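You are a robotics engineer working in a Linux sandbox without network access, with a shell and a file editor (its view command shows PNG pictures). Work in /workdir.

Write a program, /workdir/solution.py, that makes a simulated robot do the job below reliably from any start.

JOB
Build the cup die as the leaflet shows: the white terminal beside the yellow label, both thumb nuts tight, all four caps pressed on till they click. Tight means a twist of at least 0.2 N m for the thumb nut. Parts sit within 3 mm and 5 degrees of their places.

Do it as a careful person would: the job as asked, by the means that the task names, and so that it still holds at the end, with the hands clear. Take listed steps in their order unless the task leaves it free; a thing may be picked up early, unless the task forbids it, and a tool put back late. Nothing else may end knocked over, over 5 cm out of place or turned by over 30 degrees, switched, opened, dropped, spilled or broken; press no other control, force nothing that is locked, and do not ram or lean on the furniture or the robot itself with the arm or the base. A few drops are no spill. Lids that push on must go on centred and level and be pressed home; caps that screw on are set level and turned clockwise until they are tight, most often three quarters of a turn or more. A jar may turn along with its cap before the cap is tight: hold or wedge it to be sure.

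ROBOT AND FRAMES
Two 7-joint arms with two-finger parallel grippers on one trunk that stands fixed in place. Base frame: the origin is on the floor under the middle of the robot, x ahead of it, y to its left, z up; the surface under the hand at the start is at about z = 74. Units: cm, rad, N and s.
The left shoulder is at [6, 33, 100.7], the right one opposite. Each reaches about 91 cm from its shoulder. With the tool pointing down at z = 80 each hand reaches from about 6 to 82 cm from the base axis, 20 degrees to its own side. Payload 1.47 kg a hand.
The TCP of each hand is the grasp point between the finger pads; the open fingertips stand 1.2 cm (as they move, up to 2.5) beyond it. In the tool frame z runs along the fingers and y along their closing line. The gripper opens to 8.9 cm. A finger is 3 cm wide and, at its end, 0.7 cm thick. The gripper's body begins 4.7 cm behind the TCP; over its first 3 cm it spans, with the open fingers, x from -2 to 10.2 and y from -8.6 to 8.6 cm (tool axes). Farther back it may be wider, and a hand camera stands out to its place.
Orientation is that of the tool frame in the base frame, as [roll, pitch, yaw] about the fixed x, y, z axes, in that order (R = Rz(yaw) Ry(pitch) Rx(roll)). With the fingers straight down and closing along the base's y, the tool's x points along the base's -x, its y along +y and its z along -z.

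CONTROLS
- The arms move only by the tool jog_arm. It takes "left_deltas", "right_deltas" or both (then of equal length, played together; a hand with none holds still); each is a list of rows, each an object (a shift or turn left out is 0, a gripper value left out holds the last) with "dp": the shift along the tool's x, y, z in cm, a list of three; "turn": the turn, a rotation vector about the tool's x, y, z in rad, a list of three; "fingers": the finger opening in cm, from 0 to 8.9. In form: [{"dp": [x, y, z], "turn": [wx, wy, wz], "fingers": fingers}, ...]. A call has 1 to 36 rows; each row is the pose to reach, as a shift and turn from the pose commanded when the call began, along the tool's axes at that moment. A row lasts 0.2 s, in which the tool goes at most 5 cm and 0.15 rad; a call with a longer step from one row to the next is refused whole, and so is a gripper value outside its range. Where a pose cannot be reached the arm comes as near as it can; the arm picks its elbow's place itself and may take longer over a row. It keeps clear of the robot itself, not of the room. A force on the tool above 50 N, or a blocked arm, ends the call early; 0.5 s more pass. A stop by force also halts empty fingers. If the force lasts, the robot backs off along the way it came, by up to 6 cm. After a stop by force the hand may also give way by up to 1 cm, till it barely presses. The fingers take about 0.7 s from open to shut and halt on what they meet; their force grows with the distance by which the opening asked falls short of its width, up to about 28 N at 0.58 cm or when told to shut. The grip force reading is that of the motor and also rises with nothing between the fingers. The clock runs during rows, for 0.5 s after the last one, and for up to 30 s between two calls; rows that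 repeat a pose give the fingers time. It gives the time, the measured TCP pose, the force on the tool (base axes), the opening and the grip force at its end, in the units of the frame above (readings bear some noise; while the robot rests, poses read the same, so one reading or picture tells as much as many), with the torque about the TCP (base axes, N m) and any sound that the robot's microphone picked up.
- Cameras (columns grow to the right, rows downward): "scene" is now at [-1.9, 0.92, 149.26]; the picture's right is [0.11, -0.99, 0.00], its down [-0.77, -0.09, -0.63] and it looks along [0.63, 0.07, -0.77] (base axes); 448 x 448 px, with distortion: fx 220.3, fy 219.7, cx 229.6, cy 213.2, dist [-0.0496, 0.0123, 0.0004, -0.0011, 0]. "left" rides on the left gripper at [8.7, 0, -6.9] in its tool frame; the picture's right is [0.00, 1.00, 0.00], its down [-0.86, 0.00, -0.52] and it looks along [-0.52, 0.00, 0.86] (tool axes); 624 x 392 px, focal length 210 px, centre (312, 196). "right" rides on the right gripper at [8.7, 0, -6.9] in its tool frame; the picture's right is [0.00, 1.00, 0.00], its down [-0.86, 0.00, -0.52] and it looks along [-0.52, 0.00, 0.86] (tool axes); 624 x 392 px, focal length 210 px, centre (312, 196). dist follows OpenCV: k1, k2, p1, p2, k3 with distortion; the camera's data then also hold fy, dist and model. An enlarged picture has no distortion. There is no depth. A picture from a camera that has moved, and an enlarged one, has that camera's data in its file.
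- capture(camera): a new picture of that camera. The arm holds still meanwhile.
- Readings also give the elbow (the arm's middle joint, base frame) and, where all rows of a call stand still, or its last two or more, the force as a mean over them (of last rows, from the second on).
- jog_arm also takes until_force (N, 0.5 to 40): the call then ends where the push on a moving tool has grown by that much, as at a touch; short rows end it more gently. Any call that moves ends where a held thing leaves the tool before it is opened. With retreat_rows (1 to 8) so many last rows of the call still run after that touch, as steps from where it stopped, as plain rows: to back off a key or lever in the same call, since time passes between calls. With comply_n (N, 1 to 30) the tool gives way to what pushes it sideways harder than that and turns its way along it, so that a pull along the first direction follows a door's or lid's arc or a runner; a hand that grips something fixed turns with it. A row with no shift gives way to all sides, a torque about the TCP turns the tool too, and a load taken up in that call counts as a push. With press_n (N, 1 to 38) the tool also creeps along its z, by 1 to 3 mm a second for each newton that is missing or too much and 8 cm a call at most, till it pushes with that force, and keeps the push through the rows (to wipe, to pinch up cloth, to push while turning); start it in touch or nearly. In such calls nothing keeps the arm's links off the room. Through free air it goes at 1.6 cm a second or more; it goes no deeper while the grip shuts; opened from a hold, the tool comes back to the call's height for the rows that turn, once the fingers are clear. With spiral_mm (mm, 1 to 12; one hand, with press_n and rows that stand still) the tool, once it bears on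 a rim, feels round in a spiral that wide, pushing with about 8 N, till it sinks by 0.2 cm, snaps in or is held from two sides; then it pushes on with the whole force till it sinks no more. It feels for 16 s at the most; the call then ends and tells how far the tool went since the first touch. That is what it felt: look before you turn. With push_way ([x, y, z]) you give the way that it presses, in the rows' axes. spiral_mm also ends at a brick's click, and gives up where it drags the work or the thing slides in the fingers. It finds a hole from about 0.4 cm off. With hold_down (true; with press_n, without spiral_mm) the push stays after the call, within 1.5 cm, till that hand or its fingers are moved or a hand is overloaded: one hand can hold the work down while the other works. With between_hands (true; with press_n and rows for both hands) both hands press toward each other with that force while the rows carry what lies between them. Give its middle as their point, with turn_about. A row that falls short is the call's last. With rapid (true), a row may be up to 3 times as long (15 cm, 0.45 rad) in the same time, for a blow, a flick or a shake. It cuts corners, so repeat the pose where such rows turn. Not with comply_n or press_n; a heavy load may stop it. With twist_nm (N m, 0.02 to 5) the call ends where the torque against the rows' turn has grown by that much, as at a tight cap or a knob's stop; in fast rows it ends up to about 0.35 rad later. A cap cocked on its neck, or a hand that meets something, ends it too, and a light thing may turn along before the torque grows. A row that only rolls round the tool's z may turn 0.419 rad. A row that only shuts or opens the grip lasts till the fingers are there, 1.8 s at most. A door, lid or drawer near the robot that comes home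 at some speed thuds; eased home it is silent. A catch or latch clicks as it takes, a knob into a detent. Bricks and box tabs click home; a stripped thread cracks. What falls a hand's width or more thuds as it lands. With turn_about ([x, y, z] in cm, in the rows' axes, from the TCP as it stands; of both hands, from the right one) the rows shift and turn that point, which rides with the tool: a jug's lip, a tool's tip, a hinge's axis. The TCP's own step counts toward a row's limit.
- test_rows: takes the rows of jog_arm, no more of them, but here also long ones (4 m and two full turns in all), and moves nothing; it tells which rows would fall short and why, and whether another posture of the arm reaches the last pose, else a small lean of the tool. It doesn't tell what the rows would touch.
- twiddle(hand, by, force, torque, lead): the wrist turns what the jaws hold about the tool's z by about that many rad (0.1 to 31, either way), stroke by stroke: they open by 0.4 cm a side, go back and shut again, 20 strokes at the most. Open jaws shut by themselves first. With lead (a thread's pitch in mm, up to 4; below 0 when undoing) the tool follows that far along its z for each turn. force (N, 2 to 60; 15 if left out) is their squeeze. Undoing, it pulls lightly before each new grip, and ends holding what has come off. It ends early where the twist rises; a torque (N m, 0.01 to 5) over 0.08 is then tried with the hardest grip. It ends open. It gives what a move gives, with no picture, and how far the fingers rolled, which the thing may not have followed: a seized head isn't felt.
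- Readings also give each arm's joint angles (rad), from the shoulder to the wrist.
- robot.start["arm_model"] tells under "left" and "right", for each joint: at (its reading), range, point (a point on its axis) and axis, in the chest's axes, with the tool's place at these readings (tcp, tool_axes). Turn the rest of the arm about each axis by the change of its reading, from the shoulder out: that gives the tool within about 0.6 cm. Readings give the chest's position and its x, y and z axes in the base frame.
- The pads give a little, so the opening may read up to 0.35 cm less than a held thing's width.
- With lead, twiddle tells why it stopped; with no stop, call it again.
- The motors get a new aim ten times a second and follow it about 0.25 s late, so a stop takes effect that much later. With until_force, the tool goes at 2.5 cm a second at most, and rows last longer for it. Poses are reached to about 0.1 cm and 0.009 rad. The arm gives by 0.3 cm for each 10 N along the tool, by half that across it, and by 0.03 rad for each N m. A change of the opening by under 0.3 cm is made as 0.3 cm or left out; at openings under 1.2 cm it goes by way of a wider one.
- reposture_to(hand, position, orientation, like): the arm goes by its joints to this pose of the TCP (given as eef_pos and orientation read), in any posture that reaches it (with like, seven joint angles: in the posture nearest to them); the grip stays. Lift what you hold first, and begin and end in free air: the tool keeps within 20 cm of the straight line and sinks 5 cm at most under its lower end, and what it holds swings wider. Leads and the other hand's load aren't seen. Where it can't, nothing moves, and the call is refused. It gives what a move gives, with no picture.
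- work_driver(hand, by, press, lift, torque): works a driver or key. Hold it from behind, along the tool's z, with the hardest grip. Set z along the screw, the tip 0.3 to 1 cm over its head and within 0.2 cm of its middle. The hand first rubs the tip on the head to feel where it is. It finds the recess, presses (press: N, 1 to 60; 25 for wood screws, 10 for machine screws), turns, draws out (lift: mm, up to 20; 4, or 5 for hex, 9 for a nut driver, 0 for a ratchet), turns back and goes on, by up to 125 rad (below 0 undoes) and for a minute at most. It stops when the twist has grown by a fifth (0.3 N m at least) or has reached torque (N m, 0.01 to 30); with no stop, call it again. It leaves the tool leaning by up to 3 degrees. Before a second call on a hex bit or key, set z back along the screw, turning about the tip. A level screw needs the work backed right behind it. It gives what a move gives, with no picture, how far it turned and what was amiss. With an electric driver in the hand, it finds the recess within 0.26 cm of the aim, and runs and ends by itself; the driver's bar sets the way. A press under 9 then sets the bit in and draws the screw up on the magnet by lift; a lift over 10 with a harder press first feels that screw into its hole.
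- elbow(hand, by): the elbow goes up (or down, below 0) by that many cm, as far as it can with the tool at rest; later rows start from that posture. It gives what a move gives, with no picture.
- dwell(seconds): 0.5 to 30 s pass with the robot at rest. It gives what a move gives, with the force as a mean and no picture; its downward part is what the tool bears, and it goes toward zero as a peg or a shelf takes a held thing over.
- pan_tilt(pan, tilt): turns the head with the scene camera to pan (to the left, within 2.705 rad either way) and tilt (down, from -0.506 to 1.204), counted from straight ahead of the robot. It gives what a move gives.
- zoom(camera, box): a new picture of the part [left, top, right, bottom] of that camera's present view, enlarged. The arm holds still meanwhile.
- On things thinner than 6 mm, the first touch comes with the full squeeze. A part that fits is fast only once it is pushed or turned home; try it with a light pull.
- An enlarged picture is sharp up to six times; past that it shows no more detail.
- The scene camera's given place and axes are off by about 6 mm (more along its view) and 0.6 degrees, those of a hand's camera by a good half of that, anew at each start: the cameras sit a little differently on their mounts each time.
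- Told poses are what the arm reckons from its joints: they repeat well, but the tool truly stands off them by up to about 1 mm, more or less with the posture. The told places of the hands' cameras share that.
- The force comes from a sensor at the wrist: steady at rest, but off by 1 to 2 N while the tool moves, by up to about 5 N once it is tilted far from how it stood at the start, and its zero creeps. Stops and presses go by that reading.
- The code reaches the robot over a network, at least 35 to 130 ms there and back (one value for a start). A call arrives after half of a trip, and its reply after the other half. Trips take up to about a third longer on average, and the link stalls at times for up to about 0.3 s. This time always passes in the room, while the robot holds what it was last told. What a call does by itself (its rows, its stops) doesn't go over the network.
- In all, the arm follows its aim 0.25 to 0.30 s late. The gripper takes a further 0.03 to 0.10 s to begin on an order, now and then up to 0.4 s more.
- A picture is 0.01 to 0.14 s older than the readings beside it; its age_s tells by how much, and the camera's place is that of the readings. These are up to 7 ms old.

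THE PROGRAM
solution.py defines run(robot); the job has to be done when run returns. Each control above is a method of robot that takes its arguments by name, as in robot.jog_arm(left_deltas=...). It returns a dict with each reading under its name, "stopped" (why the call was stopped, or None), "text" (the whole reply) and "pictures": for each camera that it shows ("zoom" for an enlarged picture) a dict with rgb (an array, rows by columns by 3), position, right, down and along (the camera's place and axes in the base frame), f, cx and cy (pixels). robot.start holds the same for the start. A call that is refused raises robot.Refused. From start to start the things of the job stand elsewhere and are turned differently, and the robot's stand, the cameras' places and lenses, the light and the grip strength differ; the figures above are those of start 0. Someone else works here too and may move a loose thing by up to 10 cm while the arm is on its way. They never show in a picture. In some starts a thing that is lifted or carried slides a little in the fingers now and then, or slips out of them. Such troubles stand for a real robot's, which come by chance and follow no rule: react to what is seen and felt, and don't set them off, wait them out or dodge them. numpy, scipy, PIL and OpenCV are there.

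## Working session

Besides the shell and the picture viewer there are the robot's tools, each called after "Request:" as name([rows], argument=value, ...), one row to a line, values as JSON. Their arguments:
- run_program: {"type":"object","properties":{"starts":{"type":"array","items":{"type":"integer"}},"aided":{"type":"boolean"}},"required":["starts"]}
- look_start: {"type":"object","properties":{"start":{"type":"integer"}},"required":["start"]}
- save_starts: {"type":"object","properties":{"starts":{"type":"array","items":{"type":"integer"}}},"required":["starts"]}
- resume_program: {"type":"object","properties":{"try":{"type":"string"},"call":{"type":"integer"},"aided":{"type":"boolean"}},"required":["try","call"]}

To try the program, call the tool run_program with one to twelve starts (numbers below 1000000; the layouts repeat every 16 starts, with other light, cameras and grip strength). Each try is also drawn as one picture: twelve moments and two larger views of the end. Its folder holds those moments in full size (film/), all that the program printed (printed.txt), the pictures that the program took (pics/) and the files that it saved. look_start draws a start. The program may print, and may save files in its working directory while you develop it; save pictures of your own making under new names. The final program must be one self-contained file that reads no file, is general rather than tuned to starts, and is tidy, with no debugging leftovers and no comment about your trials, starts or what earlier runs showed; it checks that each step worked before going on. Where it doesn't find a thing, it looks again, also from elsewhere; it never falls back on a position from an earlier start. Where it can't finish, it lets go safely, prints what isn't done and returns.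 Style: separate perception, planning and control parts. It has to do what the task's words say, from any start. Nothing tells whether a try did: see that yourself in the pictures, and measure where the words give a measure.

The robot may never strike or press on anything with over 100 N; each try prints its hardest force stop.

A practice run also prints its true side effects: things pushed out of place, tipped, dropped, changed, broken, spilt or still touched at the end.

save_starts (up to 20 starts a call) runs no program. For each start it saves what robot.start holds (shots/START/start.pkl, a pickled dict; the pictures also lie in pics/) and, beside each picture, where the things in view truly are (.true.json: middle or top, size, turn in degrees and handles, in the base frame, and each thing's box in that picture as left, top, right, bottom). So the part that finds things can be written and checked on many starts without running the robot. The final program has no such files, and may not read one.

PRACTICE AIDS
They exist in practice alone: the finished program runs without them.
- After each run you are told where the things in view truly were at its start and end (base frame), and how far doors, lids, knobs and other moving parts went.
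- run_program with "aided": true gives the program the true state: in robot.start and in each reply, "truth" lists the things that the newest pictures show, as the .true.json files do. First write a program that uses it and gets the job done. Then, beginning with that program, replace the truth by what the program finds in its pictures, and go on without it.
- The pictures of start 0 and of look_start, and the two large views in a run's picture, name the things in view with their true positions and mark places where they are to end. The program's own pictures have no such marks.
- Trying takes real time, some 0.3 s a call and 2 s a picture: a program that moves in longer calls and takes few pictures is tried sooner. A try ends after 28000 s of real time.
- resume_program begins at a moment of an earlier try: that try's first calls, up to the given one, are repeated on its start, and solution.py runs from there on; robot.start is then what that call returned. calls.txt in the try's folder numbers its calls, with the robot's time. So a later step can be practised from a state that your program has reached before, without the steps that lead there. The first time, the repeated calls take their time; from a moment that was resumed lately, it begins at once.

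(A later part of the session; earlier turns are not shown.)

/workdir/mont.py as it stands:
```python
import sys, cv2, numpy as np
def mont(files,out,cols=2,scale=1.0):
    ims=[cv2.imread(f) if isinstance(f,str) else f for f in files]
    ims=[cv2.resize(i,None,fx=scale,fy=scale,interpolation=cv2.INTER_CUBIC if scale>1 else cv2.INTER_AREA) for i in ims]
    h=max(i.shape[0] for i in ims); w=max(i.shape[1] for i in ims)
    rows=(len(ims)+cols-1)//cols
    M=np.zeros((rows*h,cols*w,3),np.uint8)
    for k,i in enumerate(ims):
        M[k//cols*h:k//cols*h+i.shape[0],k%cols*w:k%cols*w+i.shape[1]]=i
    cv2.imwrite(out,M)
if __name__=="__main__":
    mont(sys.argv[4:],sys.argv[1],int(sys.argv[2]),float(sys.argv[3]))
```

Request:
run_program(starts=[32,35,38,42,45,47], aided=true)

```text
start 32: the program ran to its end; ended at 69 s after 49 calls; force stops 0; side effects: none; picture: runs/009_start32/film.png
truly, at the start (base frame, cm): insulating plate middle [40.0, 31.1, 75.1], turned -17.0 degrees; heater plate middle [59.4, 36.0, 75.8], turned -90.0 degrees; cavity block middle [68.7, 46.0, 76.3], turned 79.0 degrees; punch plate middle [74.5, 8.0, 75.8], turned -90.0 degrees; ejector plug middle [43.1, -7.2, 75.0], turned 165.0 degrees; cup punch middle [64.8, 22.4, 78.7], turned 134.0 degrees; draw ring middle [65.5, 3.5, 75.7], turned -90.0 degrees; guide pillar middle [73.5, -14.5, 80.7], turned -90.0 degrees; rubber spring middle [66.0, -13.5, 77.5], turned -90.0 degrees; ejector plug middle [49.5, -17.0, 76.2], turned -90.0 degrees; cup punch middle [65.5, 11.5, 78.7], turned -90.0 degrees; draw ring middle [65.5, -4.7, 75.7], turned -90.0 degrees; guide pillar middle [73.5, -21.5, 80.7], turned -90.0 degrees; rubber spring middle [75.9,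 -26.3, 77.5], turned -176.0 degrees; thumb nut middle [49.5, -22.5, 76.0], turned 90.0 degrees; punch cap middle [60.0, -9.6, 76.0], turned 60.0 degrees
truly, at the end (base frame, cm): insulating plate middle [40.0, 31.1, 75.1], turned -17.0 degrees; heater plate middle [59.4, 36.0, 75.8], turned -90.0 degrees; cavity block middle [68.7, 46.0, 76.3], turned 79.0 degrees; punch plate middle [74.5, 8.0, 75.8], turned -90.0 degrees; ejector plug middle [43.1, -7.2, 75.0], turned 165.0 degrees; cup punch middle [64.8, 22.4, 78.7], turned 134.0 degrees; draw ring middle [65.5, 3.5, 75.7], turned -90.0 degrees; guide pillar middle [73.5, -14.5, 80.7], turned -90.0 degrees; rubber spring middle [66.0, -13.5, 77.5], turned -90.0 degrees; ejector plug middle [49.5, -17.0, 76.2], turned -90.0 degrees; cup punch middle [65.5, 11.5, 78.7], turned -90.0 degrees; draw ring middle [65.5, -4.7, 75.7], turned -90.0 degrees; guide pillar middle [73.5, -21.5, 80.7], turned -90.0 degrees; rubber spring middle [75.9, -26.3, 77.5], turned -176.0 degrees; thumb nut middle [49.5, -22.5, 76.0], turned 90.0 degrees; punch cap middle [60.0, -9.6, 76.0], turned 60.0 degrees
die [53.5  8.  77.5] 2

start 35: the program ran to its end; ended at 68 s after 49 calls; force stops 0; side effects: none; picture: runs/009_start35/film.png
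truly, at the start (base frame, cm): insulating plate middle [46.1, 24.2, 75.6], turned 67.0 degrees; heater plate middle [62.6, 35.5, 75.8], turned -97.0 degrees; cavity block middle [72.9, 23.4, 76.3], turned 81.0 degrees; punch plate middle [74.5, -2.0, 75.8], turned -90.0 degrees; ejector plug middle [49.5, -21.5, 76.2], turned -90.0 degrees; cup punch middle [65.5, 9.0, 78.7], turned -90.0 degrees; draw ring middle [65.5, -6.5, 75.7], turned -90.0 degrees; guide pillar middle [73.5, -24.5, 80.7], turned -90.0 degrees; rubber spring middle [66.0, -23.5, 77.5], turned -90.0 degrees; ejector plug middle [49.5, -27.0, 76.2], turned -90.0 degrees; cup punch middle [41.5, 2.0, 77.5], turned 175.0 degrees; draw ring middle [35.6, -6.6, 74.5], turned -164.0 degrees; guide pillar middle [73.5, -31.5, 80.7], turned -90.0 degrees; rubber spring middle [81.6, -35.5, 75.5], turned 94.0 degrees; thumb nut middle [49.5, -32.5, 76.0], turned 90.0 degrees; punch cap middle [55.1, -20.1, 76.0], turned 63.0 degrees
truly, at the end (base frame, cm): insulating plate middle [46.1, 24.2, 75.6], turned 67.0 degrees; heater plate middle [62.6, 35.5, 75.8], turned -97.0 degrees; cavity block middle [72.9, 23.4, 76.3], turned 81.0 degrees; punch plate middle [74.5, -2.0, 75.8], turned -90.0 degrees; ejector plug middle [49.5, -21.5, 76.2], turned -90.0 degrees; cup punch middle [65.5, 9.0, 78.7], turned -90.0 degrees; draw ring middle [65.5, -6.5, 75.7], turned -90.0 degrees; guide pillar middle [73.5, -24.5, 80.7], turned -90.0 degrees; rubber spring middle [66.0, -23.5, 77.5], turned -90.0 degrees; ejector plug middle [49.5, -27.0, 76.2], turned -90.0 degrees; cup punch middle [41.5, 2.0, 77.5], turned 175.0 degrees; draw ring middle [35.6, -6.6, 74.5], turned -164.0 degrees; guide pillar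 middle [73.5, -31.5, 80.7], turned -90.0 degrees; rubber spring middle [81.6, -35.5, 75.5], turned 94.0 degrees; thumb nut middle [49.5, -32.5, 76.0], turned 90.0 degrees; punch cap middle [55.1, -20.1, 76.0], turned 63.0 degrees
die [53.5 -2.  77.5] 2

start 38: the program ran to its end; ended at 68 s after 49 calls; force stops 0; side effects: none; picture: runs/009_start38/film.png
truly, at the start (base frame, cm): insulating plate middle [43.8, 36.1, 75.3], turned -117.0 degrees; heater plate middle [59.4, 31.0, 75.8], turned -90.0 degrees; cavity block middle [75.2, 38.5, 76.3], turned -162.0 degrees; punch plate middle [74.5, 3.0, 75.8], turned -90.0 degrees; ejector plug middle [42.7, 2.8, 75.0], turned 161.0 degrees; cup punch middle [63.7, 16.0, 78.7], turned -67.0 degrees; draw ring middle [30.6, 10.5, 74.5], turned -77.0 degrees; guide pillar middle [73.5, -19.5, 80.7], turned -90.0 degrees; rubber spring middle [66.0, -18.5, 77.5], turned -90.0 degrees; ejector plug middle [49.5, -22.0, 76.2], turned -90.0 degrees; cup punch middle [65.5, 6.5, 78.7], turned -90.0 degrees; draw ring middle [65.5, -9.7, 75.7], turned -90.0 degrees; guide pillar middle [73.5, -26.5, 80.7], turned -90.0 degrees; rubber spring middle [77.5, -31.7, 77.5], turned 95.0 degrees; thumb nut middle [49.5, -27.5, 76.0], turned 90.0 degrees; punch cap middle [57.5, -16.5, 76.0], turned 90.0 degrees
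truly, at the end (base frame, cm): insulating plate middle [43.8, 36.1, 75.3], turned -117.0 degrees; heater plate middle [59.4, 31.0, 75.8], turned -90.0 degrees; cavity block middle [75.2, 38.5, 76.3], turned -162.0 degrees; punch plate middle [74.5, 3.0, 75.8], turned -90.0 degrees; ejector plug middle [42.7, 2.8, 75.0], turned 161.0 degrees; cup punch middle [63.7, 16.0, 78.7], turned -67.0 degrees; draw ring middle [30.6, 10.5, 74.5], turned -77.0 degrees; guide pillar middle [73.5, -19.5, 80.7], turned -90.0 degrees; rubber spring middle [66.0, -18.5, 77.5], turned -90.0 degrees; ejector plug middle [49.5, -22.0, 76.2], turned -90.0 degrees; cup punch middle [65.5, 6.5, 78.7], turned -90.0 degrees; draw ring middle [65.5, -9.7, 75.7], turned -90.0 degrees; guide pillar middle [73.5, -26.5, 80.7], turned -90.0 degrees; rubber spring middle [77.5, -31.7, 77.5], turned 95.0 degrees; thumb nut middle [49.5, -27.5, 76.0], turned 90.0 degrees; punch cap middle [57.5, -16.5, 76.0], turned 90.0 degrees
die [53.5  3.  77.5] 2

start 42: the program ran to its end; ended at 71 s after 49 calls; force stops 0; side effects: none; picture: runs/009_start42/film.png
truly, at the start (base frame, cm): insulating plate middle [45.2, 22.9, 75.4], turned 86.0 degrees; heater plate middle [59.4, 16.0, 75.8], turned -90.0 degrees; cavity block middle [73.8, 17.9, 76.3], turned 25.0 degrees; punch plate middle [74.5, -12.0, 75.8], turned -90.0 degrees; ejector plug middle [42.4, -16.0, 75.0], turned -51.0 degrees; cup punch middle [49.2, 6.7, 78.7], turned -7.0 degrees; draw ring middle [65.5, -16.5, 75.7], turned -90.0 degrees; guide pillar middle [73.5, -34.5, 80.7], turned -90.0 degrees; rubber spring middle [66.0, -33.5, 77.5], turned -90.0 degrees; ejector plug middle [49.5,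 -37.0, 76.2], turned -90.0 degrees; cup punch middle [40.3, 4.9, 77.5], turned -169.0 degrees; draw ring middle [65.5, -24.7, 75.7], turned -90.0 degrees; guide pillar middle [73.5, -41.5, 80.7], turned -90.0 degrees; rubber spring middle [83.0, -45.0, 75.5], turned -96.0 degrees; thumb nut middle [49.5, -42.5, 76.0], turned 90.0 degrees; punch cap middle [57.5, -31.5, 76.0], turned 90.0 degrees
truly, at the end (base frame, cm): insulating plate middle [45.2, 22.9, 75.4], turned 86.0 degrees; heater plate middle [59.4, 16.0, 75.8], turned -90.0 degrees; cavity block middle [73.8, 17.9, 76.3], turned 25.0 degrees; punch plate middle [74.5, -12.0, 75.8], turned -90.0 degrees; ejector plug middle [42.4, -16.0, 75.0], turned -51.0 degrees; cup punch middle [49.2, 6.7, 78.7], turned -7.0 degrees; draw ring middle [65.5, -16.5, 75.7], turned -90.0 degrees; guide pillar middle [73.5, -34.5, 80.7], turned -90.0 degrees; rubber spring middle [66.0, -33.5, 77.5], turned -90.0 degrees; ejector plug middle [49.5, -37.0, 76.2], turned -90.0 degrees; cup punch middle [40.3, 4.9, 77.5], turned -169.0 degrees; draw ring middle [65.5, -24.7, 75.7], turned -90.0 degrees; guide pillar middle [73.5, -41.5, 80.7], turned -90.0 degrees; rubber spring middle [83.0, -45.0, 75.5], turned -96.0 degrees; thumb nut middle [49.5, -42.5, 76.0], turned 90.0 degrees; punch cap middle [57.5, -31.5, 76.0], turned 90.0 degrees
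die [ 53.5 -12.   77.5] 2

start 45: the program ran to its end; ended at 65 s after 49 calls; force stops 0; side effects: none; picture: runs/009_start45/film.png
truly, at the start (base frame, cm): insulating plate middle [45.0, 20.2, 75.4], turned 103.0 degrees; heater plate middle [59.4, 16.0, 75.8], turned -90.0 degrees; cavity block middle [78.3, 15.2, 76.3], turned 167.0 degrees; punch plate middle [74.5, -12.0, 75.8], turned -90.0 degrees; ejector plug middle [49.5, -31.5, 76.2], turned -90.0 degrees; cup punch middle [65.5, -1.0, 78.7], turned -90.0 degrees; draw ring middle [65.5, -16.5, 75.7], turned -90.0 degrees; guide pillar middle [73.5, -34.5, 80.7], turned -90.0 degrees; rubber spring middle [66.0, -33.5, 77.5], turned -90.0 degrees; ejector plug middle [49.5, -37.0, 76.2], turned -90.0 degrees; cup punch middle [39.5, -11.1, 77.5], turned 163.0 degrees; draw ring middle [65.5, -24.7, 75.7], turned -90.0 degrees; guide pillar middle [73.5, -41.5, 80.7], turned -90.0 degrees; rubber spring middle [74.0, -49.0, 77.5], turned 7.0 degrees; thumb nut middle [49.5, -42.5, 76.0], turned 90.0 degrees; punch cap middle [57.5, -31.5, 76.0], turned 90.0 degrees
truly, at the end (base frame, cm): insulating plate middle [45.0, 20.2, 75.4], turned 103.0 degrees; heater plate middle [59.4, 16.0, 75.8], turned -90.0 degrees; cavity block middle [78.3, 15.2, 76.3], turned 167.0 degrees; punch plate middle [74.5, -12.0, 75.8], turned -90.0 degrees; ejector plug middle [49.5, -31.5, 76.2], turned -90.0 degrees; cup punch middle [65.5, -1.0, 78.7], turned -90.0 degrees; draw ring middle [65.5, -16.5, 75.7], turned -90.0 degrees; guide pillar middle [73.5, -34.5, 80.7], turned -90.0 degrees; rubber spring middle [66.0, -33.5, 77.5], turned -90.0 degrees; ejector plug middle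 [49.5, -37.0, 76.2], turned -90.0 degrees; cup punch middle [39.5, -11.1, 77.5], turned 163.0 degrees; draw ring middle [65.5, -24.7, 75.7], turned -90.0 degrees; guide pillar middle [73.5, -41.5, 80.7], turned -90.0 degrees; rubber spring middle [74.0, -49.0, 77.5], turned 7.0 degrees; thumb nut middle [49.5, -42.5, 76.0], turned 90.0 degrees; punch cap middle [57.5, -31.5, 76.0], turned 90.0 degrees
die [ 53.5 -12.   77.5] 2

start 47: the program ran to its end; ended at 69 s after 49 calls; force stops 0; side effects: none; picture: runs/009_start47/film.png
truly, at the start (base frame, cm): insulating plate middle [53.2, 35.2, 75.6], turned 66.0 degrees; heater plate middle [64.4, 31.0, 75.8], turned -90.0 degrees; cavity block middle [74.5, 31.0, 76.3], turned -90.0 degrees; punch plate middle [79.5, 3.0, 75.8], turned -90.0 degrees; ejector plug middle [45.1, -0.3, 75.0], turned 77.0 degrees; cup punch middle [70.5, 14.0, 78.7], turned -90.0 degrees; draw ring middle [70.5, -1.5, 75.7], turned -90.0 degrees; guide pillar middle [78.5, -19.5, 80.7], turned -90.0 degrees; rubber spring middle [71.0, -18.5, 77.5], turned -90.0 degrees; ejector plug middle [54.5, -22.0, 76.2], turned -90.0 degrees; cup punch middle [70.5, 6.5, 78.7], turned -90.0 degrees; draw ring middle [70.5, -9.7, 75.7], turned -90.0 degrees; guide pillar middle [78.5, -26.5, 80.7], turned -90.0 degrees; rubber spring middle [74.2, -40.3, 75.6], turned 176.0 degrees; thumb nut middle [54.5, -27.5, 76.0], turned 90.0 degrees; punch cap middle [65.4, -15.5, 76.0], turned -150.0 degrees
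truly, at the end (base frame, cm): insulating plate middle [53.2, 35.2, 75.6], turned 66.0 degrees; heater plate middle [64.4, 31.0, 75.8], turned -90.0 degrees; cavity block middle [74.5, 31.0, 76.3], turned -90.0 degrees; punch plate middle [79.5, 3.0, 75.8], turned -90.0 degrees; ejector plug middle [45.1, -0.3, 75.0], turned 77.0 degrees; cup punch middle [70.5, 14.0, 78.7], turned -90.0 degrees; draw ring middle [70.5, -1.5, 75.7], turned -90.0 degrees; guide pillar middle [78.5, -19.5, 80.7], turned -90.0 degrees; rubber spring middle [71.0, -18.5, 77.5], turned -90.0 degrees; ejector plug middle [54.5, -22.0, 76.2], turned -90.0 degrees; cup punch middle [70.5, 6.5, 78.7], turned -90.0 degrees; draw ring middle [70.5, -9.7, 75.7], turned -90.0 degrees; guide pillar middle [78.5, -26.5, 80.7], turned -90.0 degrees; rubber spring middle [74.2, -40.3, 75.6], turned 176.0 degrees; thumb nut middle [54.5, -27.5, 76.0], turned 90.0 degrees; punch cap middle [65.4, -15.5, 76.0], turned -150.0 degrees
die [58.5  3.  77.5] 2
```

```bash
cd /workdir && cat runs/009_start42/log.txt | cut -c1-170 && cat > t0.py <<'E'
import pickle,numpy as np
from mont import mont
d=pickle.load(open('runs/009_start42/data.pkl','rb'))
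mont([np.ascontiguousarray(z['rgb'][...,::-1]) for z in d['Z']],'v/a.png',4,.62)
ims=[]
for s in (32,35,38,42,45,47):
    d=pickle.load(open(f'runs/009_start{s}/data.pkl','rb')); ims+=[np.ascontiguousarray(d['Z'][i]['rgb'][...,::-1]) for i in (6,20)]
mont(ims,'v/b.png',3,.8)
E
python3 t0.py
```

```text
left [ 48.734 -12.974  98.924] [-0.024  0.054 -0.004] None [ 0.849  0.515  0.     1.29  -0.079  1.294 -2.071] [-0.037 -0.002  0.052  0.005 -0.026 -0.001  0.008]
left [55.998 -4.513 94.867] [0.082 0.003 0.043] None [ 0.478  0.478  0.     1.535  0.583  1.114 -1.675] [-0.029 -0.002  0.037  0.004 -0.019 -0.009  0.015]
left [ 53.038 -11.562 100.43 ] [-0.068  0.022 -0.01 ] None [ 0.759  0.471  0.     1.352  0.     1.145 -0.   ] [ 0.183  0.004 -0.25   0.009  0.131 -0.002 -0.073]
left [ 45.4   -15.198  91.189] [-0.02  -0.042  0.021] None [ 1.074  0.516  0.     1.599 -0.708  1.066  1.816] [ 0.506  0.083 -0.644  0.035  0.382 -0.136 -0.21 ]
left [54.215 -7.189 98.924] [ 0.075  0.029 -0.014] None [0.668 0.515 0.    1.29  0.079 1.294 2.071] [ 0.386  0.073 -0.578 -0.026  0.317  0.062 -0.17 ]
left [ 38.112   1.    103.741] [ 0.008  0.01  -0.031] None [ 0.874 -0.22   0.     2.127 -0.228  1.075  0.966] [ 0.526 -0.031 -0.473 -0.005 -0.137  0.033  0.109]
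left [ 54.615   1.    103.467] [ 0.005 -0.    -0.037] None [ 0.651  0.138  0.     1.775 -0.255  0.962  0.77 ] [ 0.571  0.026 -0.614  0.007  0.121 -0.018 -0.075]
left [ 64.032   1.    100.719] [-0.052 -0.1    0.041] None [ 0.571  0.292  0.     1.776 -0.641  0.589  1.024] [ 0.639  0.071 -0.721  0.03   0.412 -0.088 -0.268]
left [ 64.032  27.    100.719] [-0.042  0.02  -0.039] None [ 0.101  0.001  0.     2.212 -0.23   0.275  0.301] [ 0.855 -0.003 -0.855  0.005 -0.004 -0.003  0.001]
left [ 54.615  27.    103.467] [-0.045 -0.01   0.043] None [ 0.141 -0.212  0.     2.187 -0.065  0.822  0.176] [ 0.873 -0.104 -0.792 -0.009 -0.322  0.049  0.241]
left [ 38.112  27.    103.741] [ 0.018 -0.05   0.029] None [ 0.221 -0.745  0.     2.542 -0.064  1.09   0.243] [ 0.625 -0.095 -0.447 -0.029 -0.425  0.126  0.384]
right [49.337 -9.484 98.924] [ 0.053 -0.046  0.006] None [ 0.529  0.032  0.     1.951 -0.085  1.119 -2.033] [-0.147  0.001  0.147  0.    -0.004 -0.002  0.003]
right [ 53.342 -19.891  94.867] [0.018 0.001 0.013] None [ 0.064  0.061  0.     2.095  0.619  1.032 -1.824] [ 0.077  0.    -0.079 -0.001  0.004  0.001 -0.003]
right [ 52.918 -12.257 100.43 ] [ 0.052 -0.003 -0.   ] None [ 0.416 -0.007  0.     1.99   0.     0.984 -0.   ] [-0.102  0.004  0.103 -0.004 -0.     0.002  0.   ]
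right [46.943 -6.27  91.189] [-0.063  0.08   0.041] None [ 0.812  0.125  0.     2.14  -0.75   0.998  1.989] [-0.274  0.004  0.286 -0.005 -0.032  0.021  0.02 ]
right [ 52.559 -16.772  98.924] [ 0.011 -0.008  0.036] None [0.302 0.032 0.    1.951 0.085 1.119 2.032] [-0.044 -0.001  0.047  0.    -0.006  0.     0.008]
right [ 38.112 -25.    103.741] [-0.012  0.    -0.041] None [ 0.29  -0.726  0.     2.53  -0.084  1.088  0.32 ] [ 0.159 -0.004 -0.124 -0.005 -0.101  0.015  0.087]
right [ 54.615 -25.    103.467] [-0.015 -0.09   0.093] None [ 0.185 -0.202  0.     2.176 -0.086  0.825  0.233] [ 0.244 -0.006 -0.227 -0.003 -0.075  0.009  0.055]
right [ 64.032 -25.    100.719] [0.018 0.01  0.011] None [ 0.135  0.008  0.     2.198 -0.297  0.288  0.392] [ 0.24   0.001 -0.241  0.003 -0.003 -0.005  0.008]
right [ 64.032 -51.    100.719] [ 0.058 -0.1    0.011] None [-0.321  0.088  0.     2.074  0.534  0.392 -0.756] [ 0.419  0.013 -0.429 -0.009  0.086  0.016 -0.063]
right [ 54.615 -51.    103.467] [0.005 0.07  0.043] None [-0.402 -0.102  0.     2.068  0.177  0.861 -0.496] [ 0.488 -0.013 -0.468 -0.002 -0.069 -0.001  0.049]
right [ 38.112 -51.    103.741] [-0.012  0.06   0.009] None [-0.592 -0.558  0.     2.417  0.165  1.069 -0.656] [ 0.562 -0.077 -0.447  0.004 -0.343 -0.001  0.293]
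```

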